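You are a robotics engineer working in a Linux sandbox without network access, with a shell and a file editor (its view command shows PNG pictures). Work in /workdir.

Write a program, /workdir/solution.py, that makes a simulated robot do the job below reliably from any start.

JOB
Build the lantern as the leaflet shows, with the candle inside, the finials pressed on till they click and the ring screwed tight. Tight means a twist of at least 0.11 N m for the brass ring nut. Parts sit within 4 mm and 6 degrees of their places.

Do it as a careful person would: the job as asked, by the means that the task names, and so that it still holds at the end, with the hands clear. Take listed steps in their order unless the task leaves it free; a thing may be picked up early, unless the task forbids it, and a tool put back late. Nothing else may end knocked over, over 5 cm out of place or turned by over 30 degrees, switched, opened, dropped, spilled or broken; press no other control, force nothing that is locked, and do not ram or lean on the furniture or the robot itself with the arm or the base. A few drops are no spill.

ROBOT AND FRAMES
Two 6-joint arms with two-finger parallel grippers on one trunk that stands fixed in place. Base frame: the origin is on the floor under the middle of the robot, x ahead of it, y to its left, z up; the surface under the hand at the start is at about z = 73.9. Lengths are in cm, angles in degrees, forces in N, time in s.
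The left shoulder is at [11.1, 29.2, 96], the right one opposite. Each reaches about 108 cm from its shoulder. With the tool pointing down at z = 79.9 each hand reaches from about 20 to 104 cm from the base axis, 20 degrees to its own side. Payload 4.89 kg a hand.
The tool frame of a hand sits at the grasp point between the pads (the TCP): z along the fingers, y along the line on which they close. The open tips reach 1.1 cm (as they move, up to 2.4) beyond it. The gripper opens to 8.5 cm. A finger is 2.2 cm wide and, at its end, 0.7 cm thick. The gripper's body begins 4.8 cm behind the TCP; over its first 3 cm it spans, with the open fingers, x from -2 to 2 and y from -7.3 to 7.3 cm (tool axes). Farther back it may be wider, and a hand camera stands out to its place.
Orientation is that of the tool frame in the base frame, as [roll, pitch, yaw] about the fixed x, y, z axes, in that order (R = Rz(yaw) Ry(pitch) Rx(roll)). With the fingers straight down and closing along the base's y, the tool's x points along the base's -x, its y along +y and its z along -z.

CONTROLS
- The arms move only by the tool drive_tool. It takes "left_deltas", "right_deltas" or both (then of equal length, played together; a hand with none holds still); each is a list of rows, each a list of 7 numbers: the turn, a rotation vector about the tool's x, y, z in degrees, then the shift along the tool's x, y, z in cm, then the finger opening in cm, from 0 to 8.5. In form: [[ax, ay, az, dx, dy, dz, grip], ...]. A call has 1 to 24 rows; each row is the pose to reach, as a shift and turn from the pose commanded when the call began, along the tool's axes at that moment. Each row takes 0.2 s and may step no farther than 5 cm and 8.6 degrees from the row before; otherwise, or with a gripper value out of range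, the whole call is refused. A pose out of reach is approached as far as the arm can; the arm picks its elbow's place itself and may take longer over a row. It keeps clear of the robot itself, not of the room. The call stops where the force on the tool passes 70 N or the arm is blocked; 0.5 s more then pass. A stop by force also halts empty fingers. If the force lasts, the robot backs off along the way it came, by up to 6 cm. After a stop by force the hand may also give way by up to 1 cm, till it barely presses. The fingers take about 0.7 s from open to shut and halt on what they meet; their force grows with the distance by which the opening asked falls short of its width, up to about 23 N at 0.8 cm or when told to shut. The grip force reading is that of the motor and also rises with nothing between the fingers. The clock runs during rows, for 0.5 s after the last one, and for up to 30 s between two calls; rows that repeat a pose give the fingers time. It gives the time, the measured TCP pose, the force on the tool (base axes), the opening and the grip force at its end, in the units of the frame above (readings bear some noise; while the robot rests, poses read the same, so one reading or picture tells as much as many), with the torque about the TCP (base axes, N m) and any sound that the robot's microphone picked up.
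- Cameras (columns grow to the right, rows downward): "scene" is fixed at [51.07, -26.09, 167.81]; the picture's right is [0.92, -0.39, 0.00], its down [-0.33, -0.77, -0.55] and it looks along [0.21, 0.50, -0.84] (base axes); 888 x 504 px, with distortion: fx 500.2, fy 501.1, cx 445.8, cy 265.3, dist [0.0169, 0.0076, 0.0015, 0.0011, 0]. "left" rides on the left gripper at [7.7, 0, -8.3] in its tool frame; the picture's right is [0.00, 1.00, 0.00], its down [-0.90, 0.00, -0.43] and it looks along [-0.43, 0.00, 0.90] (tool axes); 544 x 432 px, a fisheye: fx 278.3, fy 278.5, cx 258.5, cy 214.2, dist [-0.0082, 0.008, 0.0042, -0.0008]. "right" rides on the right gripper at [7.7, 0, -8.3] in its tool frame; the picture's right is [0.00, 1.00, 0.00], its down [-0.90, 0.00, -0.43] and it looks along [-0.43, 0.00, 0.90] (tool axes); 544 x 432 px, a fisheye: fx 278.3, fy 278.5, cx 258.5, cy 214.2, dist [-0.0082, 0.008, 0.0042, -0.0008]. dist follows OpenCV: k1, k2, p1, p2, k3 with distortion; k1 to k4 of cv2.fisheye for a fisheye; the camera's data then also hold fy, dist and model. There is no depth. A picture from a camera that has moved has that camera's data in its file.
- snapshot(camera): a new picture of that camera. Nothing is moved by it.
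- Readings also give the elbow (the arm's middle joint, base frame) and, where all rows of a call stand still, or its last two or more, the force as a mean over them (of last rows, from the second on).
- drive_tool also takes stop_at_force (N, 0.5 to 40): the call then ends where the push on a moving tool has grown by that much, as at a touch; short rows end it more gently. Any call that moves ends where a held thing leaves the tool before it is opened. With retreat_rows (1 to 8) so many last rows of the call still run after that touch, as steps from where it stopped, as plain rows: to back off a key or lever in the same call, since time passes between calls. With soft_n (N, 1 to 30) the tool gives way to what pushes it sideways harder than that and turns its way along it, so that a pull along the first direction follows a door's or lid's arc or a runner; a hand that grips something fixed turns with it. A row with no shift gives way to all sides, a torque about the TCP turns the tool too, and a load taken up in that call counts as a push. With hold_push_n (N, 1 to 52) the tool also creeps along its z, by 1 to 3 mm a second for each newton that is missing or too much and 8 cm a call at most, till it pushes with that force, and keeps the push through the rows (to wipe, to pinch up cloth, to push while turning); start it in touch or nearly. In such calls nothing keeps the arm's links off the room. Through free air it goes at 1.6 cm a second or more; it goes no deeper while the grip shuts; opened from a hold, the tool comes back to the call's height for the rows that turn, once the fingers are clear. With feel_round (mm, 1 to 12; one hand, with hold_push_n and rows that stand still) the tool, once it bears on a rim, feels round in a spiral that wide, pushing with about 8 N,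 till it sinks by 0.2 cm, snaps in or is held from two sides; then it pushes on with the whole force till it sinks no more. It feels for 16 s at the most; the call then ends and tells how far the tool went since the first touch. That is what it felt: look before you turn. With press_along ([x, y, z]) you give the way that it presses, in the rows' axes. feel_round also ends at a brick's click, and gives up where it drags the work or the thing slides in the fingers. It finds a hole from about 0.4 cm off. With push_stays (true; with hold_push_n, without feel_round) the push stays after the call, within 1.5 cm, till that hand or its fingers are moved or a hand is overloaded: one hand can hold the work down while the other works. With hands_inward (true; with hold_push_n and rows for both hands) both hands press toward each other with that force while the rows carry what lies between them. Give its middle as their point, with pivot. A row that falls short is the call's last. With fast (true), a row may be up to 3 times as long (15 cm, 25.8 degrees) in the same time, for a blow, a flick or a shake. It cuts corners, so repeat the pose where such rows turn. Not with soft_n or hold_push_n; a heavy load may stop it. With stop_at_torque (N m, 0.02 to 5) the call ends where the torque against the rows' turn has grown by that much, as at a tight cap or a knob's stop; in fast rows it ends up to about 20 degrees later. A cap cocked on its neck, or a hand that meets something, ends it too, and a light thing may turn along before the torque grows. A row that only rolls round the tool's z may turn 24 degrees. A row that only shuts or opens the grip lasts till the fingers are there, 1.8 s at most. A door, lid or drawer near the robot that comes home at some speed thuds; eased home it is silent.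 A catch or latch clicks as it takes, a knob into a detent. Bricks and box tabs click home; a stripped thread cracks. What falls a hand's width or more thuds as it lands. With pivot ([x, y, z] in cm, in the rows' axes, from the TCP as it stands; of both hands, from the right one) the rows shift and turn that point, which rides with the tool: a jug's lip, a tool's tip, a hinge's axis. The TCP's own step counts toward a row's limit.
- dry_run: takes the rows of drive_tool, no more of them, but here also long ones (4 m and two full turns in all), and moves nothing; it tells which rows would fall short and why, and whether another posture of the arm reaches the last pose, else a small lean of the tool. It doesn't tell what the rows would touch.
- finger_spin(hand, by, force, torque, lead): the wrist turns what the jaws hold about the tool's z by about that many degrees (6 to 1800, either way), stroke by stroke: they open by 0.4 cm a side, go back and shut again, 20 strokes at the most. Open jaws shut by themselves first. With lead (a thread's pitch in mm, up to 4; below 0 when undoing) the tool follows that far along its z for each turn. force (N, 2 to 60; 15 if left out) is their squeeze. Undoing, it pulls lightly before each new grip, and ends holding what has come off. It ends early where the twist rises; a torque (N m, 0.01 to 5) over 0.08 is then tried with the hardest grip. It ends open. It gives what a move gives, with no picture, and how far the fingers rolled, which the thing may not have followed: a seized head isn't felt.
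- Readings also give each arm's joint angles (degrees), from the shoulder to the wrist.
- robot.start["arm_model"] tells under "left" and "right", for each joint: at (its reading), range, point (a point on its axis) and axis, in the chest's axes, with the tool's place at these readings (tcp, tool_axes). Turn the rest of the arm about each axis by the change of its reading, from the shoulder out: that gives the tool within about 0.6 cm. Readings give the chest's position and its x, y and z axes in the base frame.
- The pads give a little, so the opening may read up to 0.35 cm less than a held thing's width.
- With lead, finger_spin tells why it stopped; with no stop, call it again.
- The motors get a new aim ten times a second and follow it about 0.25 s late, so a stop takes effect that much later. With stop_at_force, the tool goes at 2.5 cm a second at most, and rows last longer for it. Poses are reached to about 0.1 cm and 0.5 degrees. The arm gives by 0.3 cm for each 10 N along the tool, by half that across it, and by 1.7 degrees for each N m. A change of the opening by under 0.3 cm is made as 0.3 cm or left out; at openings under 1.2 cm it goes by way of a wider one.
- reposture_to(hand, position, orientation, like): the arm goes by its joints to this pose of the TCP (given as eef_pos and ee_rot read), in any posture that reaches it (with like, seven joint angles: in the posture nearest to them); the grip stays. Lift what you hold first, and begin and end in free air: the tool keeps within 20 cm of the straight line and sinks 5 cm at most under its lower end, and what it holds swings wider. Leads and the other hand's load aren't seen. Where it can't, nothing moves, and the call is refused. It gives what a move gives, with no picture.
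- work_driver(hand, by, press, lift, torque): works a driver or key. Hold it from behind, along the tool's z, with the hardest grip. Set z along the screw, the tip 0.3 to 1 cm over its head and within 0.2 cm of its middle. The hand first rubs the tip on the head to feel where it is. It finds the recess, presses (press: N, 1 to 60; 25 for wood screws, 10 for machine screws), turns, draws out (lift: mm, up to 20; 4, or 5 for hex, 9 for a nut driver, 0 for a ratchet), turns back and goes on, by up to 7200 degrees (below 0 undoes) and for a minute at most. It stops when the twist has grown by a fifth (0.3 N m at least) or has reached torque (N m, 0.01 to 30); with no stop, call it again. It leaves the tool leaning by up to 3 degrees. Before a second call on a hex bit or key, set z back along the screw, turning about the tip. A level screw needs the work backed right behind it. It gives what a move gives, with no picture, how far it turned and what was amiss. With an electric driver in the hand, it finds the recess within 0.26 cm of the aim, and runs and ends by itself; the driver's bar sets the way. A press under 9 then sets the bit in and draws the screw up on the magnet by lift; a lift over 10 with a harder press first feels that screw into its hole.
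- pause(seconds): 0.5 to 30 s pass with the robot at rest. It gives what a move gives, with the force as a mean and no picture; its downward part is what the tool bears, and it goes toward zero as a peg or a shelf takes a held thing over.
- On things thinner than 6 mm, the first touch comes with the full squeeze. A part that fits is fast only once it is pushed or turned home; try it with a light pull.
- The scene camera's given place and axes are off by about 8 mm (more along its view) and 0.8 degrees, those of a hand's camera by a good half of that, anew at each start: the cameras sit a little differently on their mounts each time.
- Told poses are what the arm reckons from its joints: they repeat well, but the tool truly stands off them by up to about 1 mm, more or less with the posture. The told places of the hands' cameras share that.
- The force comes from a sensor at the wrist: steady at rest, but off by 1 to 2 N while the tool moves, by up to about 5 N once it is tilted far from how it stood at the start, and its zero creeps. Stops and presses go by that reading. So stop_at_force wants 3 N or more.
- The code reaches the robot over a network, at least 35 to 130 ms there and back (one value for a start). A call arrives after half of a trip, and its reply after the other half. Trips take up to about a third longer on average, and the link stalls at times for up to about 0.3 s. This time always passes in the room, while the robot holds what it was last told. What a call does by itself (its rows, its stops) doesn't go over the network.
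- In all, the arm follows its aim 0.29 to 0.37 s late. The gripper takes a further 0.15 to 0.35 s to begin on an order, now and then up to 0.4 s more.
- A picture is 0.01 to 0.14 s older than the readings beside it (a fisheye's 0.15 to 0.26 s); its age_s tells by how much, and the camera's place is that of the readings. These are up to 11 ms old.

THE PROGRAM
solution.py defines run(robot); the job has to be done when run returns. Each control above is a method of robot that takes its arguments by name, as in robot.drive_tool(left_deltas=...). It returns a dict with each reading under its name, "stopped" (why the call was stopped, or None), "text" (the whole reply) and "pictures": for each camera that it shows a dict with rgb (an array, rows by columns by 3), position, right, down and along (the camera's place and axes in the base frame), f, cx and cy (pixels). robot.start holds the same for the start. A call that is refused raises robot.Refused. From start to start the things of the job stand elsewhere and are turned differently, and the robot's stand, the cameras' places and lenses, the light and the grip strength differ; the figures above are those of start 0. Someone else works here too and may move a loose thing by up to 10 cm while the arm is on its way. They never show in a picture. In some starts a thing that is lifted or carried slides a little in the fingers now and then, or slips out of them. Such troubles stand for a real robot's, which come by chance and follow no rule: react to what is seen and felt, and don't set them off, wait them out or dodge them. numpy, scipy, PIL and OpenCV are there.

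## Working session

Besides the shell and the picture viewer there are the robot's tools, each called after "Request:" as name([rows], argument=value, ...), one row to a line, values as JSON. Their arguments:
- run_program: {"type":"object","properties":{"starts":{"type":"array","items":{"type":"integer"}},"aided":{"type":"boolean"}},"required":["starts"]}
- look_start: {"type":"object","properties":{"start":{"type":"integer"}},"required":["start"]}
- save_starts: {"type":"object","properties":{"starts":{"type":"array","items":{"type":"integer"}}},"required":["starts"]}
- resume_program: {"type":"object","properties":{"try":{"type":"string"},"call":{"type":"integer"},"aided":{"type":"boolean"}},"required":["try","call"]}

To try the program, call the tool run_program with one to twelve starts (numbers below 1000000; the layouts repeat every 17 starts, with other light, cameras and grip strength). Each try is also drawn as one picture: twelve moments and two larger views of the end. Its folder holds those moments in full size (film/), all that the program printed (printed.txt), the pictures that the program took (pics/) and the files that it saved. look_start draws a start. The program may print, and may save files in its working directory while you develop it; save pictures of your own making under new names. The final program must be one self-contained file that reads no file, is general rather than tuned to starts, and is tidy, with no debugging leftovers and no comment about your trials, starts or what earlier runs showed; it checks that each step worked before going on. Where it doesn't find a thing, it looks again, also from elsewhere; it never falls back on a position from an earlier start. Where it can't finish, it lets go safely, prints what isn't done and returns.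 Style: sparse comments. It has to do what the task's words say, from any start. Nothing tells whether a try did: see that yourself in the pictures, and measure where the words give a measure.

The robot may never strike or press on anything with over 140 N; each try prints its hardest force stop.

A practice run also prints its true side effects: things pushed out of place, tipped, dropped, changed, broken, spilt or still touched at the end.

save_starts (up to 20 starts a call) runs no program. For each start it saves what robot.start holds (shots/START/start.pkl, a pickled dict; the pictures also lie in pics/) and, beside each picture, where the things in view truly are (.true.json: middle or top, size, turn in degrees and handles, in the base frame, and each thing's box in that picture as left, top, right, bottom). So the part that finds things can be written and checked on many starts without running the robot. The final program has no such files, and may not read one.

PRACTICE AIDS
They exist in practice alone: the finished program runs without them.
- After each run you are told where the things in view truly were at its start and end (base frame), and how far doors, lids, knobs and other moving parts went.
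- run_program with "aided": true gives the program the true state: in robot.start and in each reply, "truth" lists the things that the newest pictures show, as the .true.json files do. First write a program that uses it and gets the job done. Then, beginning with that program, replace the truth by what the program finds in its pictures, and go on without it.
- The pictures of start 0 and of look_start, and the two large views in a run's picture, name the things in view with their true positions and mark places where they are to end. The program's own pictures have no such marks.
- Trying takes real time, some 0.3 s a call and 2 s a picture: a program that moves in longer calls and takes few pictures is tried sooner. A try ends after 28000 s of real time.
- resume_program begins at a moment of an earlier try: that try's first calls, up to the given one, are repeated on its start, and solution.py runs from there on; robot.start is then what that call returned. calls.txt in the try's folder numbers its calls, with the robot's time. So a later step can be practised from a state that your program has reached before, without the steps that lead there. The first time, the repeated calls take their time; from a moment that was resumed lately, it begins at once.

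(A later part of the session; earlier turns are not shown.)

```bash
cd /workdir && cat src/h_scout.py src/c_parts.py
```

```text
# ---------------------------------------------------------------- finding things

class Lost(Failed):
    """A thing is not where it was."""


class Scout(Arms):
    """Moves the arms about and keeps track of what is on the table."""

    def __init__(self, robot):
        super().__init__(robot)
        self.mounts = collections.defaultdict(Mount)
        self.load, self.grooved = {}, set()
        self.bench = Bench(Table([self.view(*item) for item in robot.start["pictures"].items()], TABLE_HEIGHT), [])
        self.home, self.parked = {hand: self.home_of(hand) for hand in HANDS}, set()

    def home_of(self, hand):
        q = np.array([[pan, -12, 112, 100, 90, 0] for pan in range(-15, 50, 5)], float)
        return q[arm_boxes(hand, q)[0].clearance(self.bench.table.boxes() + self.bench.clutter(), 4.0).argmax()]

    def view(self, camera, picture):
        if camera in HANDS:
            return View(picture, self.mounts[camera], self.tool(camera), self.width(camera))
        view = View(picture, self.mounts[camera])
        for hand in HANDS:
            body = self.body(hand)
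            for pose, half, pad in zip(body.poses, body.halves, body.pads):
                view.blank(view.open_area, apply(pose, block(*half + pad)))
        return view

    def snap(self, hand):
        return self.view(hand, self.robot.snapshot(camera=hand)["pictures"][hand])

    def body(self, hand, pad=0.0):
        q = self.joints(hand)[None]
        boxes = arm_boxes(hand, q)[0] + self.carried(hand).at(tool_at(hand, q))
        return Boxes(boxes.poses[0], boxes.halves, boxes.pads + pad)

    def carried(self, hand):
        width = round(self.width(hand), 1)
        if hand in self.load:
            return fingers(width, width).boxes + self.load[hand].part.kind.shape.boxes.at(inv(self.load[hand].grip))
        return fingers(width, self.grip[hand]).boxes

    def space(self, hand):
        clutter = self.bench.clutter(*[move.part for move in self.load.values()])
        return Space(hand, self.bench.table, clutter + self.body(HANDS[hand == "left"], 4.5))

    def travel(self, hand, q, rest=0):
        if np.isnan(q).any():
            raise Blocked(f"the {hand} arm does not reach")
        self.parked.discard(hand)
        self.follow(hand, self.space(hand).route(self.joints(hand), q, self.carried(hand)), rest)

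    def park(self, *hands):
        for hand in hands:
            if hand not in self.parked:
                self.travel(hand, self.home[hand])
                self.parked.add(hand)

    def go(self, hand, pose):
        self.park(HANDS[hand == "left"])
        self.travel(hand, joints_for(hand, pose), rest=1)

    def look(self, target, distance, earlier=(), hands=HANDS, novelty=3.0, upright=18.0):
        """A list with a view of the target, unlike the earlier ones, if a hand can take one."""
        sight = unit([-0.15, 0, 1])
        poses = aimed(LEANINGS, LENS + distance * sight, target)
        cost = (angle(poses[:, :3, :3] @ sight, -UP) / upright) ** 2
        cost[poses[:, 2, 3] < self.bench.table.height + 14] = np.inf
        for view in earlier:
            cost += novelty * (np.exp(-(gap(poses, view.tool)[1] / 45) ** 2)
                               + np.exp(-(angle(poses[:, 2, :3], view.tool[2, :3]) / 25) ** 2) / 2)
        for hand in sorted(set(hands) - set(self.load), key=lambda h: span(h, shift(*target)) + 12 * (h in self.parked)):
            self.park(HANDS[hand == "left"])
            q = joints_for(hand, poses)
            free = self.space(hand).best(q, cost + effort(q, self.joints(hand)) + strain(q), fingers(0, WIDE_OPEN).boxes)
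            for best in itertools.islice(free, 3):
                with contextlib.suppress(Blocked):
                    self.travel(hand, q[best], rest=1)
                    if self.grip[hand] < WIDE_OPEN:
                        self.jaws(hand, WIDE_OPEN)
                    return [self.snap(hand)]
        return []

    def circle(self, target, distance, count, **how):
        views = []
        for _ in range(count):
            views += self.look(target, distance, views, novelty=5, **how)
        return views

    def sweep(self, hand):
        """Views of the hand's side of the table."""
        table, views = self.bench.table, []
        for depth, side in ((14, -3), (36, -3), (36, -1), (14, -1), (14, 1), (36, 1), (36, 3), (14, 3)):
            place = table.pose @ shift(depth - table.half[0], 0.24 * side * table.half[1])
            if hand == min(HANDS, key=lambda h: span(h, place)):
                views += self.look(place[:3, 3], 40, views, [hand], novelty=2)
        return views

    def survey(self):
        """Finds the large things, and by them the table's height and how the cameras sit; then the rest."""
        views = self.sweep("right") + self.sweep("left")
        for closer in (("left", "right"), ()):
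            table = Table(views, TABLE_HEIGHT)
            chart, groups = Chart(views, table), []
            for kind in (LEAFLET, BASE, *RACKS, FRAME):
                for thing in chart.guesses(kind)[:1]:
                    chart.explain(thing)
                    groups.append([thing] + [Thing(RACKS[kind], thing.pose @ slot) for slot in kind.seats if kind in RACKS])
            marks = [group[0].pose for group in groups if group[0].kind in (BASE, FRAME, POST_RACK)] or [table.pose]
            for hand in closer:
                mark = min(marks, key=lambda pose: span(hand, pose))
                views += self.circle(mark[:3, 3] + 2 * UP, 28.5, 4, hands=[hand])
        things = calibrate(views, table, groups, [self.mounts[hand] for hand in HANDS])
        self.bench = Bench(Table(views, table.height), things)
        if BASE in self.bench.missing():
            raise Failed("the base is not in sight")
        self.search(views)

    def search(self, views, kinds=STEPS):
        """Takes stock from these views, and looks further while a thing of these kinds is missing."""
        def missing():
            return [kind for kind in self.bench.missing() if kind in kinds]

        for widely in (False, True):
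            if widely and missing():
                views = self.sweep("right") + self.sweep("left")
                track(self.bench, views)
            chart = find_resting(self.bench, views, close=False)
            for kind in missing():
                places = [*Traces(views, self.bench.table, self.bench.things, kind).places(), *chart.blind_spots()[:4 * widely]]
                for place in places:
                    if kind in missing():
                        close = self.circle(place, 28, 5, upright=28)
                        find_resting(self.bench, close, close=True)
                    if kind in missing():
                        find_fallen(self.bench, close, kind, 0.55)
        self.find_grooves(views)

    def review(self):
        """Takes stock of all the loose parts anew."""
        views = self.sweep("right") + self.sweep("left")
        track(self.bench, views)
        for thing in self.bench.loose(*STEPS):
            self.bench.strike(thing)
        self.search(views)

    def find_grooves(self, views):
        for post in [post for post in self.bench.loose(POST) if post not in self.grooved]:
            close = []
            for _ in range(8):
                votes = groove_votes(views + close, post, self.bench.near(post.centre, 15, post))
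                if np.diff(np.sort(votes))[-1] > 1.9:
                    break
                close += self.look(apply(post.pose, [0, 0, 9]), 27, close, novelty=8, upright=45)
            post.pose, views = post.pose @ QUARTERS[votes.argmax()], views + close
            self.grooved.add(post)


def calibrate(views, table, groups, mounts):
    things = sum(groups, [])
    marks = [thing for thing in things if thing.kind is not LEAFLET]
    plays = [sliding(*group) for group in groups] + [Play([mount], [0.6] * 6, np.eye(4)) for mount in mounts]
    plays.append(Play(things + [table], [0, 0, 2, 0, 0, 0], np.eye(4)))
    fit(views, marks, plays, things, (16, 14, 12, 10, 8, 6, 4, 4), rough=True)
    for thing in things:
        if thing.kind is LEAFLET:
            fit(views, [thing], [sliding(thing)], things, (12, 8, 6, 4), rough=True)
        if thing.kind is BASE:
            turn_to_fit(views, [thing], things)
    fit(views, marks, plays, things, (3, 2, 2, 2))
    return things


def turn_to_fit(views, group, others):
    """Gives a group the quarter turn about its first thing that suits the views best."""
    quarter, merits = group[0].pose @ QUARTERS[1] @ inv(group[0].pose), []
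    for count in range(8):
        if count < 4:
            merits.append(support([Edges(view, thing, others) for view in views for thing in group]))
        elif count - 4 == np.argmax(merits):
            return
        for thing in group:
            thing.pose = quarter @ thing.pose


def track(bench, views):
    """Follows the lantern and the racks, and strikes out the parts that the views show to be gone."""
    for group in bench.groups():
        first, others = group[0], [thing for thing in bench.things if thing not in group]
        spot = Spot(views, first.centre, others)
        if spot.shows_gone(first):
            for guess in Chart(views, bench.table, others).guesses(first.kind)[:1]:
                for thing in group[::-1]:
                    thing.pose = guess.pose @ inv(first.pose) @ thing.pose
                fit(spot.views, [first], [sliding(*group)], bench.things, (12, 8, 6, 4), rough=True)
                turn_to_fit(spot.views, group, bench.things)
        if len(spot.views) > 1:
            fit(spot.views, group, [sliding(*group)], bench.things, (8, 6, 4, 3), rough=True)
            fit(spot.views, group, [sliding(*group)], bench.things, (3, 2))
    for thing in bench.all(*STEPS):
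        if Spot(views, thing.centre, [other for other in bench.things if other is not thing]).shows_gone(thing):
            bench.strike(thing)


def find_resting(bench, views, close):
    """Enters the missing things that rest on the table, in their racks or in their seats."""
    for kind in bench.missing():
        seats = [bench.base.pose @ seat for seat in bench.seats(kind) if kind is bench.step()]
        for count, slot in enumerate(seats + bench.free_slots(kind)):
            thing = Thing(kind, slot)
            merit = Spot(views, thing.centre, bench.things).rate(thing, Play([thing], [0.2, 0.2, 0, 2, 2, 3], slot), (3, 2))
            if merit > 0.55 and kind in bench.missing():
                bench.things.append(thing)
                if count < len(seats):
                    thing.pose = slot
                    bench.built.append(thing)
    chart, tried = Chart(views, bench.table, bench.things), []
    while bench.missing() and (patches := [patch for patch in chart.patches() if patch[0] not in tried]):
        tried += [window for window, _ in patches]
        found = [Spot(views, middle + UP, bench.things).identify(chart, window, bench.missing()) for window, middle in patches]
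        for merit, thing in sorted(found, key=lambda pair: -pair[0]):
            likely = thing and merit > (0.48 if close else 0.52 + thing.upset) + 0.045 * min(thing.kind.shape.radius, 6)
            if likely and thing.kind in bench.missing():
                bench.things.append(thing)
                chart.explain(thing)
    return chart


def find_fallen(bench, views, kind, least):
    """Enters a missing thing that lies on or leans against others."""
    traces, found = Traces(views, bench.table, bench.things, kind), [(least, None)]
    for place in traces.places():
        spot = Spot(views, place, bench.near(place, 20))
        for thing in itertools.islice(traces.guesses(place), 10):
            found.append((spot.rate(thing, Play([thing], [1, 1, 1, 15, 15, 15])), thing))
    if thing := max(found, key=lambda pair: pair[0])[1]:
        bench.things.append(thing)


# ---------------------------------------------------------------- the kit

QUARTERS = turns(2, np.arange(4) * 90.0)
HALVES = QUARTERS[::2]
ALL_ROUND = turns(2, np.arange(24) * 15.0)
AS_IS = QUARTERS[:1]


def four(corners):
    return [apply(T, corners) for T in QUARTERS]


def hoop(radius, wire, height, pieces=20):
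    section = apply(shift(x=radius), lathe((wire, 0), sides=14))
    cuts = [apply(shift(z=height) @ turn(y=360 * k / pieces), section) for k in range(pieces + 1)]
    return [np.vstack(pair) for pair in zip(cuts, cuts[1:])]


class Kind:
    """A sort of thing: its shape, the turns that leave it the same, how else it can lie and its seats on the base.

    It enters a seat from the height fit, and the hand brings it down to the height proud."""

    def __init__(self, name, colour, solids, cuts=(), twins=AS_IS, lying=(), seats=(), fit=0.0, proud=0.0):
        self.name, self.colour, self.shape = name, colour, Shape(solids, cuts)
        self.twins, self.seats, self.fit, self.proud = twins, list(seats), fit, proud
        self.rests = [shift(z=-apply(T, self.shape.corners)[:, 2].min()) @ T for T in (np.eye(4), *lying)]


BASE = Kind("base", "dark", [block(7.2, 7.2, (0, 1)), block(6.2, 6.2, (1, 2.4))],
            four(block(0.68, 0.68, (1, 2.4)) + [4.4, 4.4, 0]) + [lathe((2.04, 1), (2.04, 2.4))]
            + [apply(T @ shift(z=0.5) @ turn(z=90) @ turn(x=90), slab([(5, 7.2), (4.2, 6.5)], 0.5)) for T in HALVES],
            twins=QUARTERS)
CANDLE = Kind("candle", "white", [lathe((1.7, 0), (1.9, 0.2), (1.9, 3.8)),
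                                  lathe((0.25, 3.8), (0.38, 4.4), (0.05, 5.6), sides=16)],
              twins=ALL_ROUND, lying=[turn(x=90)], seats=[shift(z=1.0)], fit=1.4)
POST = Kind("post", "dark", [np.vstack([block(0.45, 0.45, (0, 0.2)), block(0.6, 0.6, (0.2, 1.3))]),
                             block(1.1, 1.1, (1.3, 12.5)), lathe((0.4, 12.5), (0.4, 14.25), (0.28, 14.4), sides=20)],
            [block((0.6, 1.1), 0.4, (1.3, 12.5)), block(0.4, (0.6, 1.1), (1.3, 12.5))],
            lying=turn(x=90) @ QUARTERS, seats=QUARTERS @ shift(-4.4, -4.4, 1.1), fit=1.3)
PANEL = Kind("panel", "pale", [slab([(3.5, 0), (3.7, 0.2), (3.7, 11)], 0.3)],
             [slab([(2.7, 11), (1.3, 9.8)], 0.3), slab([(1.45, 4.2), (1.75, 3.8), (1.3, 3.1), (0, 2.4)], 0.3),
              slab([(0, 7.9), (0.9, 7.5), (1.55, 6.8), (1.75, 5.8), (1.45, 4.2)], 0.3)],
             twins=HALVES, lying=[turn(x=90)], seats=QUARTERS @ shift(0, 4.4, 2.4), fit=11.2)
FRAME = Kind("top frame", "dark", [block(6, 6, (0, 1))],
             [block(2.93, 2.93, (0, 1))] + four(lathe((0.51, 0), (0.51, 1), sides=24) + [4.4, 4.4, 0]),
             twins=QUARTERS, seats=[shift(z=13.6)], fit=1.9)
FINIAL = Kind("finial", "pale", [lathe((0.99, 0), (1.05, 0.12), (1.05, 1.2), (0.61, 2.0), (0.1, 2.68))],
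              [lathe((0.48, 0), (0.4, 1.0), sides=20)],
              twins=ALL_ROUND, lying=[turn(x=113.5), turn(x=90)], seats=QUARTERS @ shift(4.4, 4.4, 14.6), fit=0.9, proud=0.4)
ROOF = Kind("roof", "pale", [block(2.8, 2.8, (0, 0.7)),
                             np.vstack([block(3.4, 3.4, (0.7, 1.2)), block(1.2, 1.2, (1.2, 3.6))]),
                             block(1.2, 1.2, (3.6, 5.1)), lathe((0.3, 5.1), (0.3, 6.1), sides=16)],
            twins=QUARTERS, lying=[turn(x=119.4)], seats=[shift(z=13.9)], fit=0.7)
RING = Kind("ring nut", "brass", [lathe((1.2, 0), (0.5, 1.8))] + hoop(1.4, 0.28, 2.9),
            twins=HALVES, lying=[turn(x=100.8)], seats=[shift(z=19.0)], fit=1.0, proud=0.87)
POST_RACK = Kind("post rack", "oak", [block(2.5, 11, (0, 1.8))], twins=HALVES,
                 seats=[shift(0, y, 0.5) for y in (-8.4, -2.8, 2.8, 8.4)])
PANEL_RACK = Kind("panel rack", "oak", [block(3, 9, (0, 2.6))], twins=HALVES,
                  seats=[shift(0, y, 0.6) for y in (-6.9, -2.3, 2.3, 6.9)])
LEAFLET = Kind("leaflet", "white", [apply(turn(y=29), block((0, 0.2), 21, (0, 29.7)))])
LEAFLET.shape.boxes = Boxes.around([block((0, 20), 21, (0, 30))], 0.7).at(turn(y=29))
# Logarithms of red over green and of green over blue, against the table's colour.
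HUES = {"dark": (0.9, 0.65), "pale": (0.57, 1.0), "brass": (0.64, 1.35), "white": (0.34, 0.5)}
ROUND = (CANDLE, FINIAL, RING)
RACKS = {POST_RACK: POST, PANEL_RACK: PANEL}
STEPS = (CANDLE, POST, PANEL, FRAME, FINIAL, ROOF, RING)


class Thing:
    def __init__(self, kind, pose):
        self.kind, self.pose = kind, pose

    @property
    def centre(self):
        return apply(self.pose, self.kind.shape.centre)

    @property
    def boxes(self):
        return self.kind.shape.boxes.at(self.pose)

    @property
    def upset(self):
        """Whether it rests otherwise than such things do when laid out."""
        return abs(self.pose[2, 2] - self.kind.rests[self.kind in (FINIAL, RING)][2, 2]) > 0.2

    def distance(self, points):
        return self.kind.shape.distance(apply(inv(self.pose), points))

    def hides(self, eye, points):
        back = inv(self.pose)
        return self.kind.shape.hides(apply(back, eye), apply(back, points))
```

```bash
cd /workdir && cat src/b_arm.py; sed -n '/^class Traces/,$p' src/e_chart.py; cat exp/drop.py exp/mk.sh
```

```text
# ---------------------------------------------------------------- the robot's build

MIRROR = {"left": np.diag([1.0, -1.0, 1.0, 1.0]), "right": np.eye(4)}
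SHOULDER = np.array([6.0, -42.0, 96.0])
UPPER_ARM, FOREARM, WRIST, WRIST_OFFSET, HAND_LENGTH = 42.5, 39.2, 10.0, 13.4, 24.2
JOINT_LOW = np.array([-100, -50, 14, -55, 17, -171])
JOINT_HIGH = np.array([54, 108, 124, 255, 163, 171])
WIDE_OPEN = 8.5
LINKS = (Boxes.around([block(0, (13.8, 13.8), (8, UPPER_ARM))], 6.5),
         Boxes.around([block(0, (-0.5, 15.5), 0), block(0, (0.7, 0.7), (0, FOREARM))], (7.0, 5.5)),
         Boxes.around([block(1.3, (-3, 6), 1.3), block(1.3, (12.1, 14.7), 3.3)], 4.0))
HAND_BODY = (Boxes.around([block(1.3, 1.3, (-28, -11)), block((-5.6, -3), 1.7, (-12.2, -8.3)),
                           block((3, 7.5), 0.6, (-12.6, -9.8))], (3.7, 0.5, 0.5))
             + Boxes.around([block(1.35, 1.35, 1.35)], 0.6).at(shift(8.07, 0, -10.03) @ turn(y=-25.5)))


def joints_for(hand, poses):
    """Joint angles for a stack of tool poses; nan where the arm can't take the pose."""
    T = MIRROR[hand] @ poses @ MIRROR[hand]
    wrist = T[..., :3, 3] - HAND_LENGTH * T[..., :3, 2] - SHOULDER
    with np.errstate(invalid="ignore"):
        out = np.sqrt(norm(wrist[..., :2]) ** 2 - WRIST_OFFSET ** 2)
        pan = np.arctan2(wrist[..., 1], wrist[..., 0]) - np.arctan2(WRIST_OFFSET, out)
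        M = turns(2, -np.degrees(pan)) @ T @ DOWN
        pitch, sway = np.arctan2(M[..., 0, 2], M[..., 2, 2]), np.arcsin(M[..., 1, 2])
        out, high = out - WRIST * np.cos(pitch), wrist[..., 2] + WRIST * np.sin(pitch)
        elbow = np.arccos((out ** 2 + high ** 2 - UPPER_ARM ** 2 - FOREARM ** 2) / (2 * UPPER_ARM * FOREARM))
    lift = np.arctan2(out, high) - np.arctan2(FOREARM * np.sin(elbow), UPPER_ARM + FOREARM * np.cos(elbow))
    q = np.degrees(np.stack([pan, lift, elbow, lift + elbow - pitch, np.pi / 2 + sway,
                             -np.arctan2(M[..., 1, 0], M[..., 1, 1])], axis=-1))
    return np.where(((q >= JOINT_LOW) & (q <= JOINT_HIGH)).all(-1, keepdims=True), q, np.nan)


def link_frames(hand, q):
    """Upper arm, forearm, wrist (as of a right arm, mirrored for the left) and tool."""
    upper = shift(*SHOULDER) @ turns(2, q[..., 0]) @ turns(1, q[..., 1])
    fore = upper @ shift(z=UPPER_ARM) @ turns(1, q[..., 2])
    wrist = fore @ shift(z=FOREARM) @ turns(1, 90 - q[..., 3])
    tool = (wrist @ (shift(0, WRIST_OFFSET, WRIST) @ turn(y=-90)) @ turns(0, 90 - q[..., 4]) @ turns(2, -q[..., 5])
            @ (DOWN @ shift(z=HAND_LENGTH) @ MIRROR[hand]))
    return [MIRROR[hand] @ frame for frame in (upper, fore, wrist, tool)]


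def tool_at(hand, q):
    return link_frames(hand, q)[3]


def fingertip(opening):
    """How far the fingers reach beyond the TCP."""
    return np.interp(opening, (2.5, 3.8, 5.0, 7.0, 8.5), (2.4, 2.3, 2.13, 1.68, 1.1))


@functools.cache
def fingers(width, opening):
    """The room that the fingers take between two openings."""
    solids = [block(2.0, 3.8, (-9.3, -4.8))]
    for half, thick, back, front in ((1.1, 0.7, 0.6, 0.0), (1.1, 1.3, 3.9, 0.6), (1.4, 3.1, 5.3, 3.8)):
        swept = np.vstack([block(half, (w / 2, w / 2 + thick), (fingertip(w) - back, fingertip(w) - front))
                           for w in (width, opening)])
        solids += [swept, swept * [1, -1, 1]]
    knuckle = np.vstack([block(2.0, (1.0, 6.7 + opening / 10), (-9.3, -5.0))]
                        + [block(2.0, (w / 2 + 0.2, w / 2 + 3.3), (-5.0, fingertip(w) - 4.3)) for w in (width, opening)])
    return Shape(solids + [knuckle, knuckle * [1, -1, 1]])


def arm_boxes(hand, q):
    """The arm down to the hand's body, and the room between that body and its own forearm."""
    upper, fore, wrist, body = (boxes.at(frame) for boxes, frame in zip(LINKS + (HAND_BODY,), link_frames(hand, q)))
    room = np.min([separation(body.poses[:, k], body.halves[k], fore.poses[:, 1], fore.halves[1]) - body.pads[k]
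                   for k in (0, 3)], axis=0)
    return upper + fore + wrist + body, room - fore.pads[1]


class Dropped(Failed):
    """The held part left the fingers."""


class Arms:
    def __init__(self, robot):
        self.robot, self.reply = robot, robot.start
        self.grip = {hand: min(self.width(hand), WIDE_OPEN) for hand in HANDS}
        self.heard = ""

    def read(self, hand, name):
        return np.array(self.reply[f"{hand}_{name}"], float)

    def width(self, hand):
        return float(self.read(hand, "grip_width"))

    def joints(self, hand):
        return np.delete(self.read(hand, "joint angles"), 2)

    def tool(self, hand):
        roll, pitch, yaw = self.read(hand, "ee_rot")
        return shift(*self.read(hand, "eef_pos")) @ turn(z=yaw) @ turn(y=pitch) @ turn(x=roll)

    def call(self, control, **arguments):
        try:
            self.reply = getattr(self.robot, control)(**arguments)
        except self.robot.Refused as refusal:
            raise Failed(f"a move was refused: {refusal}") from None
        self.heard += str(self.reply.get("heard", ""))

    def drive(self, hand, poses, rest=0, **options):
        """Takes the tool through the poses; tells why it stopped early, if it did."""
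        poses = list(poses) + [poses[-1]] * rest
        size = int(np.ceil(len(poses) / np.ceil(len(poses) / 23)))
        for first in range(0, len(poses), size):
            here, part = self.tool(hand), poses[first:first + size]
            steps = [inv(here) @ T for T in between(here, part[0], 4.9, 8.5) + part[1:]]
            rows = [[*turn_of(T).tolist(), *T[:3, 3].tolist(), float(self.grip[hand])] for T in steps]
            self.call("drive_tool", **{f"{hand}_deltas": rows}, **options)
            stopped = self.reply["stopped"] or ""
            if "left the tool" in stopped:
                raise Dropped("a part slipped out of the fingers")
            if "blocked" in stopped or "limit" in stopped or any("out of reach" in key for key in self.reply):
                raise Failed(f"the {hand} arm did not get there: {stopped or 'out of reach'}")
            if stopped:
                return stopped
        return None

    def line(self, hand, goal, step=2.0, **options):
        return self.drive(hand, between(self.tool(hand), goal, step, 8.0), **options)

    def follow(self, hand, route, rest=0):
        """Goes by the joints from corner to corner of a route, easing at each."""
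        poses = []
        for a, b in zip(route, route[1:]):
            share = np.linspace(0, 1, 61)
            tools = tool_at(hand, a + share[:, None] * (b - a))
            length, swing = gap(tools[1:], tools[:-1])
            effort = np.r_[0, np.cumsum(np.maximum(length / 4.7, swing / 8.2))]
            if effort[-1] > 0.02:
                steps = np.cumsum([0.5] + [1] * int(effort[-1]) + [0.4, 0.1])
                share = np.interp(steps / steps[-1] * effort[-1], effort, share)
                poses += list(tool_at(hand, a + share[:, None] * (b - a)))
        if poses:
            self.drive(hand, poses, rest)

    def jaws(self, hand, opening):
        self.grip[hand] = opening
        self.drive(hand, [self.tool(hand)], rest=1)
        return self.width(hand)
class Traces:
    """What the views show of a missing thing, however it may lie."""
    CELL = 0.3

    def __init__(self, views, table, known, kind):
        self.views, self.table, self.known, self.kind, self.signs = views, table, known, kind, []
        alike = [thing for thing in known if thing.kind.colour in (kind.colour, "oak") or thing.kind is LEAFLET]
        rim = np.vstack([np.linspace(a, b, 40) for a, b in itertools.pairwise(block(*table.half - 1, 0)[[0, 2, 6, 4, 0]])])
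        for view in views:
            top = cv2.fillPoly(np.zeros_like(view.bare), [view.project(apply(table.pose, rim)).astype(np.int32)], 1)
            light = cv2.GaussianBlur(view.balanced, (0, 0), 1) + 0.002
            hued = norm(np.log(light[..., :2] / light[..., 1:]) - HUES[kind.colour]) < 0.3
            hued |= (view.picture["rgb"][..., 0] > 245) & (kind.colour != "dark")
            new, contrasting = (1 - cv2.dilate(view.silhouette(things), np.ones((5, 5))) for things in (known, alike))
            sign = np.where(view.bare, -2, top * np.maximum(0.7 * new, hued * contrasting)) * view.open_area
            self.signs.append(cv2.GaussianBlur(sign.astype(np.float32), (0, 0), 1))

    def at(self, points):
        return sum((sample(sign, view.project(points)) for sign, view in zip(self.signs, self.views)), 0 * points[..., 0])

    def places(self):
        points = self.table.grid(1.0)[:, None, :3, 3] + np.arange(0.6, 18)[:, None] * UP
        weight = self.at(points)
        for _ in range(2):
            if weight.max() > 1.5:
                strong = points[weight > 0.7 * weight.max()][:2000]
                close = norm(strong[:, None] - strong) < self.kind.shape.radius
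                place = strong[close[close.sum(1).argmax()]].mean(0)
                yield place
                weight[norm(points - place) < self.kind.shape.radius + 2] = 0

    def guesses(self, place):
        """Unlike poses about a place that cover the most traces, found by climbing from many random ones."""
        shape, chance = self.kind.shape, np.random.default_rng(0)
        ticks = np.arange(-1.5 * shape.radius - 2, 1.5 * shape.radius + 2, self.CELL)
        cells = place + np.stack(np.meshgrid(ticks, ticks, ticks, indexing="ij"), axis=-1)
        field, above = np.full(cells.shape[:3], -6.0), cells[..., 2] > self.table.height - 0.1
        field[above] = self.at(cells[above])
        for other in self.known:
            test = (field > -2) & (norm(cells - other.centre) < other.kind.shape.radius)
            field[test] -= 6 * (other.distance(cells[test]) < -0.1)
        body = chance.uniform(shape.corners.min(0), shape.corners.max(0), (3000, 3))
        body = np.vstack([body[shape.distance(body) < 0][:80], chance.permutation(shape.edge_samples[0])[:40]]) - shape.centre
        count = 1500
        axes, middle = Rotation.random(count, chance).as_matrix(), place + chance.normal(0, shape.radius / 4, (count, 3))
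        for size in shape.radius / 5 * 0.62 ** np.arange(6):
            smooth, merit = ndimage.gaussian_filter(field, size / self.CELL / 3), np.full(count, -np.inf)
            for _ in range(40):
                turned = Rotation.from_rotvec(chance.normal(0, size / shape.radius, (count, 3))).as_matrix() @ axes
                moved = middle + chance.normal(0, size / 2, (count, 3))
                index = ((body @ turned.transpose(0, 2, 1) + moved[:, None] - cells[0, 0, 0]) / self.CELL).round().astype(int)
                value = smooth.take(np.ravel_multi_index(index.T, smooth.shape, mode="clip")).mean(0)
                better = value > merit
                axes[better], middle[better], merit[better] = turned[better], moved[better], value[better]
            count = count * 2 // 3
            axes, middle = (values[np.argsort(-merit)[:count]] for values in (axes, middle))
        poses = np.tile(np.eye(4), (count, 1, 1))
        poses[:, :3, :3], poses[:, :3, 3] = axes, middle - axes @ shape.centre
        while len(poses):
            yield Thing(self.kind, poses[0])
            distance, swing = gap(poses[:, None], poses[0] @ self.kind.twins)
            poses = poses[((distance > 1) | (swing > 20)).all(1)]


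def groove_votes(views, post, others):
    """For each quarter turn of a post, how many views show its faces grooved or plain as they would be."""
    probes = np.array([(1.1, y, z) for z in np.arange(3, 11.6, 0.5) for y in (-0.72, -0.2, 0.2, 0.72)])
    faces = np.zeros(4)
    for view, (k, face) in itertools.product(views, enumerate(post.pose @ QUARTERS)):
        points = apply(face, probes)
        pixels = view.project(points)
        seen = np.all([view.shows(pixels)] + [~thing.hides(view.eye, points) for thing in others], axis=0)
        light = np.log(sample(view.balanced, pixels)[:, 0] + 0.003).reshape(-1, 4)[seen.reshape(-1, 4).all(1)]
        if len(light) > 2 and angle(view.eye - post.centre, face[:3, 0]) < 82 and norm(pixels[-1] - pixels[-4]) > 8:
            contrast = abs(np.median(light[:, 1:3] - light[:, ::3].mean(1)[:, None], axis=0)).max()
            faces[k] += np.clip((contrast - 0.38) / 0.2, -1, 1)
    return faces + np.roll(faces, -1)
import zlib
_S={}
_call=Arms.call
def _dcall(s,control,**k):
    if 'rng' not in _S:
        r=_S['rng']=np.random.default_rng(zlib.crc32(s.robot.start['pictures']['scene']['rgb'].tobytes()))
        _S['todo']={str(n):int(r.integers(4 if n in('post','panel','finial') else 1)) for n in r.choice(DROPS[0],DROPS[2],False,np.array(DROPS[1])/sum(DROPS[1]))}
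    if control=='drive_tool' and s.load and any(f.name=='go' for f in traceback.extract_stack()):
        (h,m),=s.load.items();n=m.part.kind.name
        if m.seats and _S['todo'].get(n)==sum(t.kind is m.part.kind for t in s.bench.built):
            del _S['todo'][n];rows=k[h+'_deltas'];i=int(_S['rng'].integers(max(len(rows)-4,1)));rows=rows[:i+3]
            for row in rows[i:]: row[6]=min(s.width(h)+2,8.5)
            _call(s,control,**{h+'_deltas':rows});print('  FORCED',n,s.tool(h)[:3,3].round());s.grip[h]=rows[-1][6]
            raise Dropped('forced drop')
    return _call(s,control,**k)
Arms.call=_dcall
DROPS=(['post','panel','top frame','roof','finial','ring nut','candle'],[4,4,2,2,1,1,1],3)
cd /workdir; (cat src/*.py; echo; echo "AID=${1:-0}"; cat exp/dev.py $2) > solution.py; python -c "import solution"
```

```bash
cd /workdir && sed -n '/^class Boxes/,/^class Shape/p' src/a_geometry.py; sed -n '1,/^class Chart/p' src/e_chart.py; ls exp/*.py | tr '\n' ' '; cat exp/res2.py
```

```text
class Boxes:
    """Boxes, each with a rounded padding; poses may be stacked in front."""

    def __init__(self, poses, halves, pads):
        self.poses, self.halves, self.pads = poses, halves, pads

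    @staticmethod
    def around(clouds, pad=0.0):
        low, high = np.array([c.min(0) for c in clouds]), np.array([c.max(0) for c in clouds])
        return Boxes(np.array([shift(*c) for c in (low + high) / 2]), (high - low) / 2, np.zeros(len(low)) + pad)

    def at(self, T, pad=0.0):
        return Boxes(T[..., None, :, :] @ self.poses, self.halves, self.pads + pad)

    def __add__(self, other):
        return Boxes(np.concatenate([self.poses, other.poses], axis=-3),
                     np.vstack([self.halves, other.halves]), np.r_[self.pads, other.pads])

    def clearance(self, fixed, far=3.0):
        """For each entry of the stack, the room left to the fixed boxes."""
        axes, out = fixed.poses[:, :3, :3], np.full(len(self.poses), far)
        local = self.poses[..., :3, 3] @ np.hstack(axes) - np.einsum("mi,mij->mj", fixed.poses[:, :3, 3], axes).ravel()
        outside = np.maximum(abs(local.reshape(*local.shape[:2], len(axes), 3)) - fixed.halves, 0)
        bound = (norm(self.halves) + self.pads)[:, None] + fixed.pads + far
        n, i, j = np.nonzero(np.einsum("...i,...i", outside, outside) < bound ** 2)
        room = separation(self.poses[n, i], self.halves[i], fixed.poses[j], fixed.halves[j])
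        np.minimum.at(out, n, room - self.pads[i] - fixed.pads[j])
        return out


def separation(A, a, B, b):
    """A close lower bound on the distances between pairs of boxes."""
    axes = A[:, :3, :3].transpose(0, 2, 1) @ B[:, :3, :3]
    centre = near = np.einsum("ni,nij->nj", A[:, :3, 3] - B[:, :3, 3], B[:, :3, :3])
    for _ in range(3):
        inside = np.clip(np.einsum("nij,nj->ni", axes, np.clip(near, -b, b) - centre), -a, a)
        near = centre + np.einsum("ni,nij->nj", inside, axes)
    ways = [axes, axes * 0 + np.eye(3), (near - np.clip(near, -b, b))[:, None]] + [np.cross(axes, e) for e in np.eye(3)]
    ways = unit(np.concatenate(ways, axis=1) + 1e-7)
    spans = (abs(ways) * b[..., None, :]).sum(-1) + (abs(ways @ axes.transpose(0, 2, 1)) * a[..., None, :]).sum(-1)
    return (abs(np.einsum("nki,ni->nk", ways, centre)) - spans).max(1)


class Convex:
    def __init__(self, corners):
        self.hull = ConvexHull(corners)
        self.corners = self.hull.points[self.hull.vertices]
        first = np.unique(self.hull.equations.round(4) + 0.0, axis=0, return_index=True)[1]
        self.normals, self.offsets = self.hull.equations[first, :3], self.hull.equations[first, 3]
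        self.low, self.high = self.corners.min(0), self.corners.max(0)
        self.centre, self.radius = (self.low + self.high) / 2, norm(self.high - self.low) / 2

    def distance(self, points):
        return (points @ self.normals.T + self.offsets).max(-1)

    def crossing(self, eye, rays):
        """The stretch (0 to 1) of each ray that lies inside."""
        rate = rays @ self.normals.T + 1e-12
        t = -(self.normals @ eye + self.offsets) / rate
        return np.where(rate < 0, t, 0).max(1, initial=0), np.where(rate > 0, t, 1).min(1, initial=1)

    def edges(self):
        hull = self.hull
        for i, (face, others) in enumerate(zip(hull.simplices, hull.neighbors)):
            for k, j in enumerate(others):
                m, n = hull.equations[i, :3], hull.equations[j, :3]
                if i < j and m @ n < 0.99999:
                    yield hull.points[face[k - 1]], hull.points[face[k - 2]], m, n


class Shape:


class Spot:
    """The best views of a place, to try guesses at what stands there."""

    def __init__(self, views, place, others):
        def worth(view):
            hidden = any(other.hides(view.eye, place[None])[0] for other in others)
            return norm(view.eye - place) + angle(view.eye - place, UP) / 2 + 100 * hidden

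        self.views = sorted((view for view in views if view.shows(view.project(place + block(1.5, 1.5, 0))).any()),
                            key=worth)[:6]
        self.others, self.free = list(others), [view.open_area & ~view.silhouette(others) for view in self.views]

    def shows_gone(self, thing):
        """Whether the table shows where the thing should be."""
        drawn = [cv2.erode(view.silhouette([thing]), None) & view.open_area for view in self.views]
        return sum((mask & view.bare).sum() for mask, view in zip(drawn, self.views)) > 0.15 * sum(map(np.sum, drawn)) + 10

    def rate(self, thing, play, reaches=(6, 4, 3, 2, 2)):
        """Fits a guess and tells how well its edges and its silhouette suit."""
        edges, = fit(self.views, [thing], [play], self.others, reaches)
        return 0 if self.shows_gone(thing) else 0.7 * edges + 0.3 * self.judge(thing)

    def settle(self, thing):
        fit(self.views, [thing], [sliding(thing)], self.others, (10, 8, 5, 4), rough=True)
        return self.rate(thing, sliding(thing), (5, 4, 3, 2))

    def identify(self, chart, window, kinds):
        """The likeliest thing that rests in a window of the chart, and how well it suits."""
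        found = [(0, None)]
        for kind in kinds:
            for rest in range(len(kind.rests)):
                if guesses := chart.guesses(kind, rest, window)[:6]:
                    thing = max(guesses, key=self.judge)
                    fit(self.views, [thing], [sliding(thing)], self.others, (5, 3), rough=True)
                    found.append((self.judge(thing) - 0.05 * thing.upset, thing))
        return max(found, key=lambda pair: pair[0])

    def judge(self, thing):
        """How well its silhouette covers what is not table there, less for a wrong hue."""
        both, either, colours = 0, 1, [np.ones((1, 3))]
        for view, free in zip(self.views, self.free):
            drawn, rim = view.silhouette([thing]), 2 * int(view.picture["f"] / norm(view.eye - thing.centre)) + 1
            seen = cv2.dilate(drawn, np.ones((rim, rim), np.uint8)) & free & ~view.bare
            both += cv2.countNonZero(seen & drawn)
            either += cv2.countNonZero(seen | drawn & free) + 1
            colours.append(view.balanced[cv2.erode(seen & drawn, np.ones((2, 2), np.uint8)) > 0])
        colours = np.vstack(colours) + 0.002
        hue = np.median(np.log(colours[:, :2] / colours[:, 1:]), axis=0)
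        return both / either - 0.4 * max(norm(hue - HUES[thing.kind.colour]) - 0.2, 0) + self.bore_sign(thing)

    def bore_sign(self, thing):
        """How much darker than its rim a finial's bore is, where it should show."""
        probes, total, weights = apply(thing.pose, lathe((0.15, 0), (0.75, 0), sides=8)), 0, 0.5
        for view in self.views if thing.kind is FINIAL else ():
            pixels = view.project(probes)
            bore, rim = np.median(np.log(sample(view.balanced, pixels)[:, 0] + 0.003).reshape(2, -1), axis=1)
            weight = view.shows(pixels).all() * np.clip((angle(view.eye - thing.centre, thing.pose[:3, 2]) - 110) / 20, 0, 1)
            total, weights = total + weight * np.clip(rim - bore - 0.4, -0.4, 0.6), weights + weight
        return total / weights


class Chart:
exp/_res.py exp/collect.py exp/dev.py exp/drop.py exp/e1.py exp/e2.py exp/e3.py exp/e4.py exp/e5.py exp/e6.py exp/e7.py exp/e8.py exp/e9.py exp/ed.py exp/geo0.py exp/ld.py exp/lib0.py exp/m1.py exp/m2.py exp/m3.py exp/m4.py exp/m5.py exp/mock0.py exp/mock1.py exp/mont.py exp/plot.py exp/res.py exp/res2.py exp/s.py exp/t1.py exp/t10.py exp/t11.py exp/t12.py exp/t13.py exp/t14.py exp/t15.py exp/t16.py exp/t17.py exp/t18.py exp/t2.py exp/t20.py exp/t21.py exp/t22.py exp/t23.py exp/t24.py exp/t25.py exp/t26.py exp/t27.py exp/t28.py exp/t29.py exp/t3.py exp/t30.py exp/t31.py exp/t32.py exp/t4.py exp/t5.py exp/t6.py exp/t7.py exp/t8.py exp/t9.py exp/v.py exp/v0.py exp/x1.py exp/x2.py exp/x3.py exp/z.py exp/zz.py # several "run:pic" states at once; the one whose tool pose matches is taken
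import sys,pickle,base64
S=[]
for item in sys.argv[1].split():
    run,i=item.split(':');e=pickle.load(open(f'/workdir/runs/{run}/log.pkl','rb'))[int(i)]
    S.append({k:e[k] for k in('things','table','mt','hand','load','T')});print(item,'call',e['call'],e['tag'])
open('/workdir/exp/_res.py','w').write(f'''
import base64
STS=pickle.loads(base64.b64decode({base64.b64encode(pickle.dumps(S))!r}))
def _init(s,robot):
    robot.start=robot.pause(seconds=.5)
    Arms.__init__(s,robot);s.mounts=collections.defaultdict(Mount);s.load={{}};s.grooved=set()
    ST=min(STS,key=lambda st:gap(st['T'],s.tool(st['hand']))[0]);s.hand=ST['hand']
    for h,(P,t) in ST['mt'].items(): s.mounts[h].pose,s.mounts[h].tint=P,t
    K={{k.name:k for k in (BASE,LEAFLET,*RACKS,*STEPS)}}
    t=Table.__new__(Table);t.pose,t.half=ST['table'];s.bench=Bench(t,[]);s.home={{h:s.home_of(h) for h in HANDS}};s.parked=set()
    th=s.bench.things=[Thing(K[n],P) for n,P,_ in ST['things']];s.bench.built=[a for a,x in zip(th,ST['things']) if x[2]]
    for h,(k,g) in ST['load'].items():
        p=th[k];s.g0=p.pose@g;now=s.tool(h)@inv(g);s.grip[h]=0
        goals=[shift(z=p.kind.proud)@s.bench.base.pose@x@w for x in p.kind.seats for w in p.kind.twins]
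        s.load[h]=Move(0,p,h,HOLDS[p.kind][0],g,None,min(goals,key=lambda G:sum(gap(G,now))),True)
Scout.__init__=_init
def _sv(s):
    s.grooved=set(s.bench.things);s.fastened=[t for t in s.bench.built if t.kind is FINIAL]
Scout.survey=_sv
if any(x[2] for x in STS[0]['things']): Bench.best_site=lambda s:s.base.pose;Bench.next_clearing=lambda s,x:None
'''+(open(sys.argv[2]).read() if len(sys.argv)>2 else ''))
```

```bash
cd /workdir && ls runs/035_start19 runs/035_start19/film | head -40; cat exp/v.py; for s in 19 20 21 25; do echo == $s; grep -n "FORCED" runs/035_start$s/printed.txt; tail -n 25 runs/035_start$s/printed.txt | cut -c1-160; done
```

```text
runs/035_start19:
calls.txt
film
film.png
log.pkl
pics
printed.txt
solution.py

runs/035_start19/film:
00_0s.png
01_57s.png
02_127s.png
03_199s.png
04_288s.png
05_456s.png
06_632s.png
07_917s.png
08_1073s.png
09_1326s.png
10_1549s.png
11_1853s.png
exec(open('/workdir/exp/plot.py').read())
# run, indices, scale, columns, [kind name to crop on, radius px]
L=log(sys.argv[1]);idx=list(eval(sys.argv[2]));sc=float(sys.argv[3]);ims=[]
for i,v in zip(idx,views(L,idx)):
    crop=None
    if len(sys.argv)>5: crop=(apply(v.tool,[0,0,float(sys.argv[5])]),int(sys.argv[6]))
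    ims.append(over(v,[],sc,label=f"{i} {L[i]['tag']}",crop=crop))
mont(ims,'v/a.png',int(sys.argv[4]))
== 19
38:  FORCED post [83. 23. 91.]
100:  FORCED panel [ 80. -14. 101.]
202:  FORCED roof [80. -3. 99.]
Setback: no roof is found that can be brought to its place.
  ident ring nut [ 59.3 -10.5  74.2] -0.2 0.71
  rate roof [80.1 -3.  90.6] [0.01 0.   1.  ] 0.51
  rate roof [80.1 -3.  90.6] [0.01 0.01 1.  ] 0.52
SEARCHED 1417.2 213 missing ['roof']
Setback: no roof is found that can be brought to its place.
  ident ring nut [ 59.3 -10.5  74.2] -0.2 0.71
  rate roof [80.  -3.  90.6] [0.   0.01 1.  ] 0.52
  rate roof [80.  -3.  90.6] [0.01 0.01 1.  ] 0.52
SEARCHED 1563.3 249 missing ['roof']
Setback: no roof is found that can be brought to its place.
  ident ring nut [ 59.3 -10.5  74.2] -0.2 0.71
  rate roof [80.1 -3.  90.6] [0.01 0.01 1.  ] 0.51
  rate roof [80.  -3.1 90.6] [ 0.01 -0.    1.  ] 0.52
SEARCHED 1707.9 285 missing ['roof']
Setback: no roof is found that can be brought to its place.
  ident ring nut [ 59.3 -10.5  74.2] -0.2 0.71
  rate roof [80.  -3.1 90.6] [0.01 0.   1.  ] 0.52
  rate roof [80.  -3.  90.6] [0.01 0.   1.  ] 0.51
SEARCHED 1853.2 321 missing ['roof']
Setback: no roof is found that can be brought to its place.
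Not done: 1 x roof to place, 1 x ring nut to place
FINISHED ['1 x roof to place', '1 x ring nut to place'] 1853.2
END cpu 216
                                                                                                                                                                
== 20
25:  FORCED post [81.  6. 94.]
92:  FORCED top frame [76. -1. 95.]
  rate top frame [72.8 -4.5 81.2] [ 0.08 -0.87  0.49] 0.52
  ident finial [74.4 38.9 74.7] -0.4 1.23
SEARCHED 999.0 168 missing []
Setback: no top frame is found that can be brought to its place.
  ident roof [ 75.6 -35.9  76.9] 1.0 0.96
  ident ring nut [66.2 28.9 74.6] -0.2 0.79
  ident finial [79.1 35.6 74.7] -0.4 1.0
  ident finial [97.6 49.8 74.7] -0.4 1.35
  ident finial [74.5 38.8 74.9] -0.0 0.81
  ident finial [84.9 23.  74.7] -0.4 1.39
  ident finial [82.3 20.3 75.2] 1.0 0.41
  ident finial [73.5 14.9 74.7] -0.4 0.45
  ident finial [75.3 11.  74.7] -0.4 0.46
  rate top frame [72.7 -4.3 81.2] [ 0.03 -0.85  0.52] 0.79
  rate top frame [72.8 -4.5 81.1] [ 0.06 -0.87  0.5 ] 0.57
  rate top frame [72.8 -4.5 81.1] [-0.06  0.87 -0.48] 0.55
  rate top frame [72.8 -4.3 81.1] [-0.04  0.85 -0.52] 0.72
  rate top frame [72.8 -4.3 81.2] [ 0.03 -0.85  0.53] 0.81
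  ident finial [74.4 38.9 74.7] -0.4 1.24
SEARCHED 1074.6 186 missing []
Setback: no top frame is found that can be brought to its place.
Not done: 1 x top frame to place, 4 x finial to place, 1 x roof to place, 1 x ring nut to place
FINISHED ['1 x top frame to place', '4 x finial to place', '1 x roof to place', '1 x ring nut to place'] 1078.8
END cpu 130
                                                                                                                                                                
== 21
35:  FORCED post [ 88.  42. 107.]
  rate post [ 90.5 -19.3  77.6] [ 0.76 -0.29 -0.58] 0.55
  rate post [ 89.4 -18.3  79.2] [-0.86  0.33  0.38] 0.51
  rate post [ 90.5 -19.3  77.7] [ 0.81 -0.36 -0.46] 0.54
  rate post [ 90.1 -19.1  77.7] [-0.8   0.37  0.46] 0.56
  rate post [ 88.3 -18.   78.7] [-0.79  0.32  0.53] 0.5
  rate post [ 89.5 -18.8  78.3] [ 0.83 -0.35 -0.44] 0.52
SEARCHED 1214.6 257 missing []
Setback: no post is found that can be brought to its place.
  rate panel [ 86.  -26.5  79.8] [-0. -0.  1.] 0.8
  rate panel [ 86.  -21.9  79.8] [-0. -0.  1.] 0.82
  rate panel [ 86.1 -17.3  79.8] [-0. -0.  1.] 0.84
  rate panel [ 86.2 -12.7  79.8] [-0. -0.  1.] 0.83
  ident top frame [71.4 -8.8 74.2] 1.0 0.79
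  ident roof [ 69.1 -28.5  76.8] 1.0 0.95
  ident ring nut [93.6 48.4 74.5] -0.2 0.75
  ident finial [67.3 54.1 74.6] -0.4 0.87
  ident finial [74.1 50.5 74.6] -0.4 1.07
  ident finial [77.4 39.4 74.6] -0.4 0.89
  ident finial [72.2 26.9 74.6] -0.4 1.38
SEARCHED 1286.1 273 missing ['post']
Setback: no post is found that can be brought to its place.
Not done: 1 x post to place, 4 x panel to place, 1 x top frame to place, 4 x finial to place, 1 x roof to place, 1 x ring nut to place
FINISHED ['1 x post to place', '4 x panel to place', '1 x top frame to place', '4 x finial to place', '1 x roof to place', '1 x ring nut to place'] 1290.8
END cpu 180
                                                                                                                                                                
== 25
25:  FORCED post [ 88.  28. 106.]
SEARCHED 871.3 170 missing []
Setback: no post is found that can be brought to its place.
  rate panel [ 87.5 -17.2  79.8] [ 0. -0.  1.] 0.81
  rate panel [ 86.6 -21.8  79.8] [-0. -0.  1.] 0.82
  rate panel [ 85.8 -26.3  79.8] [-0. -0.  1.] 0.84
  rate panel [ 85.  -30.8  79.8] [-0. -0.  1.] 0.84
  ident top frame [ 73.6 -12.8  74.2] 1.0 0.81
  ident roof [ 72.7 -34.7  76.8] 1.0 0.96
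  ident post [95.  27.1 74.8] -0.0 0.67
  ident ring nut [68.6 36.1 74.5] -0.2 0.83
  ident finial [76.7 38.2 74.6] -0.4 1.19
  ident finial [64.  30.2 74.6] -0.4 1.23
  ident finial [76.2 29.3 74.6] -0.4 1.28
  ident finial [91.2  6.2 74.6] -0.4 1.32
  ident post [95.6 27.2 74.8] 0.0 0.71
  rate post [94.6 26.9 76.2] [ 0.97 -0.16 -0.2 ] 0.6
  rate post [95.6 26.8 75.9] [ 0.97 -0.16 -0.2 ] 0.76
  rate post [95.6 26.7 76. ] [ 0.96 -0.15 -0.22] 0.63
  rate post [95.1 27.1 76.2] [-0.97  0.16  0.21] 0.56
SEARCHED 946.4 187 missing []
Setback: no post is found that can be brought to its place.
Not done: 1 x post to place, 4 x panel to place, 1 x top frame to place, 4 x finial to place, 1 x roof to place, 1 x ring nut to place
FINISHED ['1 x post to place', '4 x panel to place', '1 x top frame to place', '4 x finial to place', '1 x roof to place', '1 x ring nut to place'] 953.3
END cpu 170
                                                                                                                                                                
```

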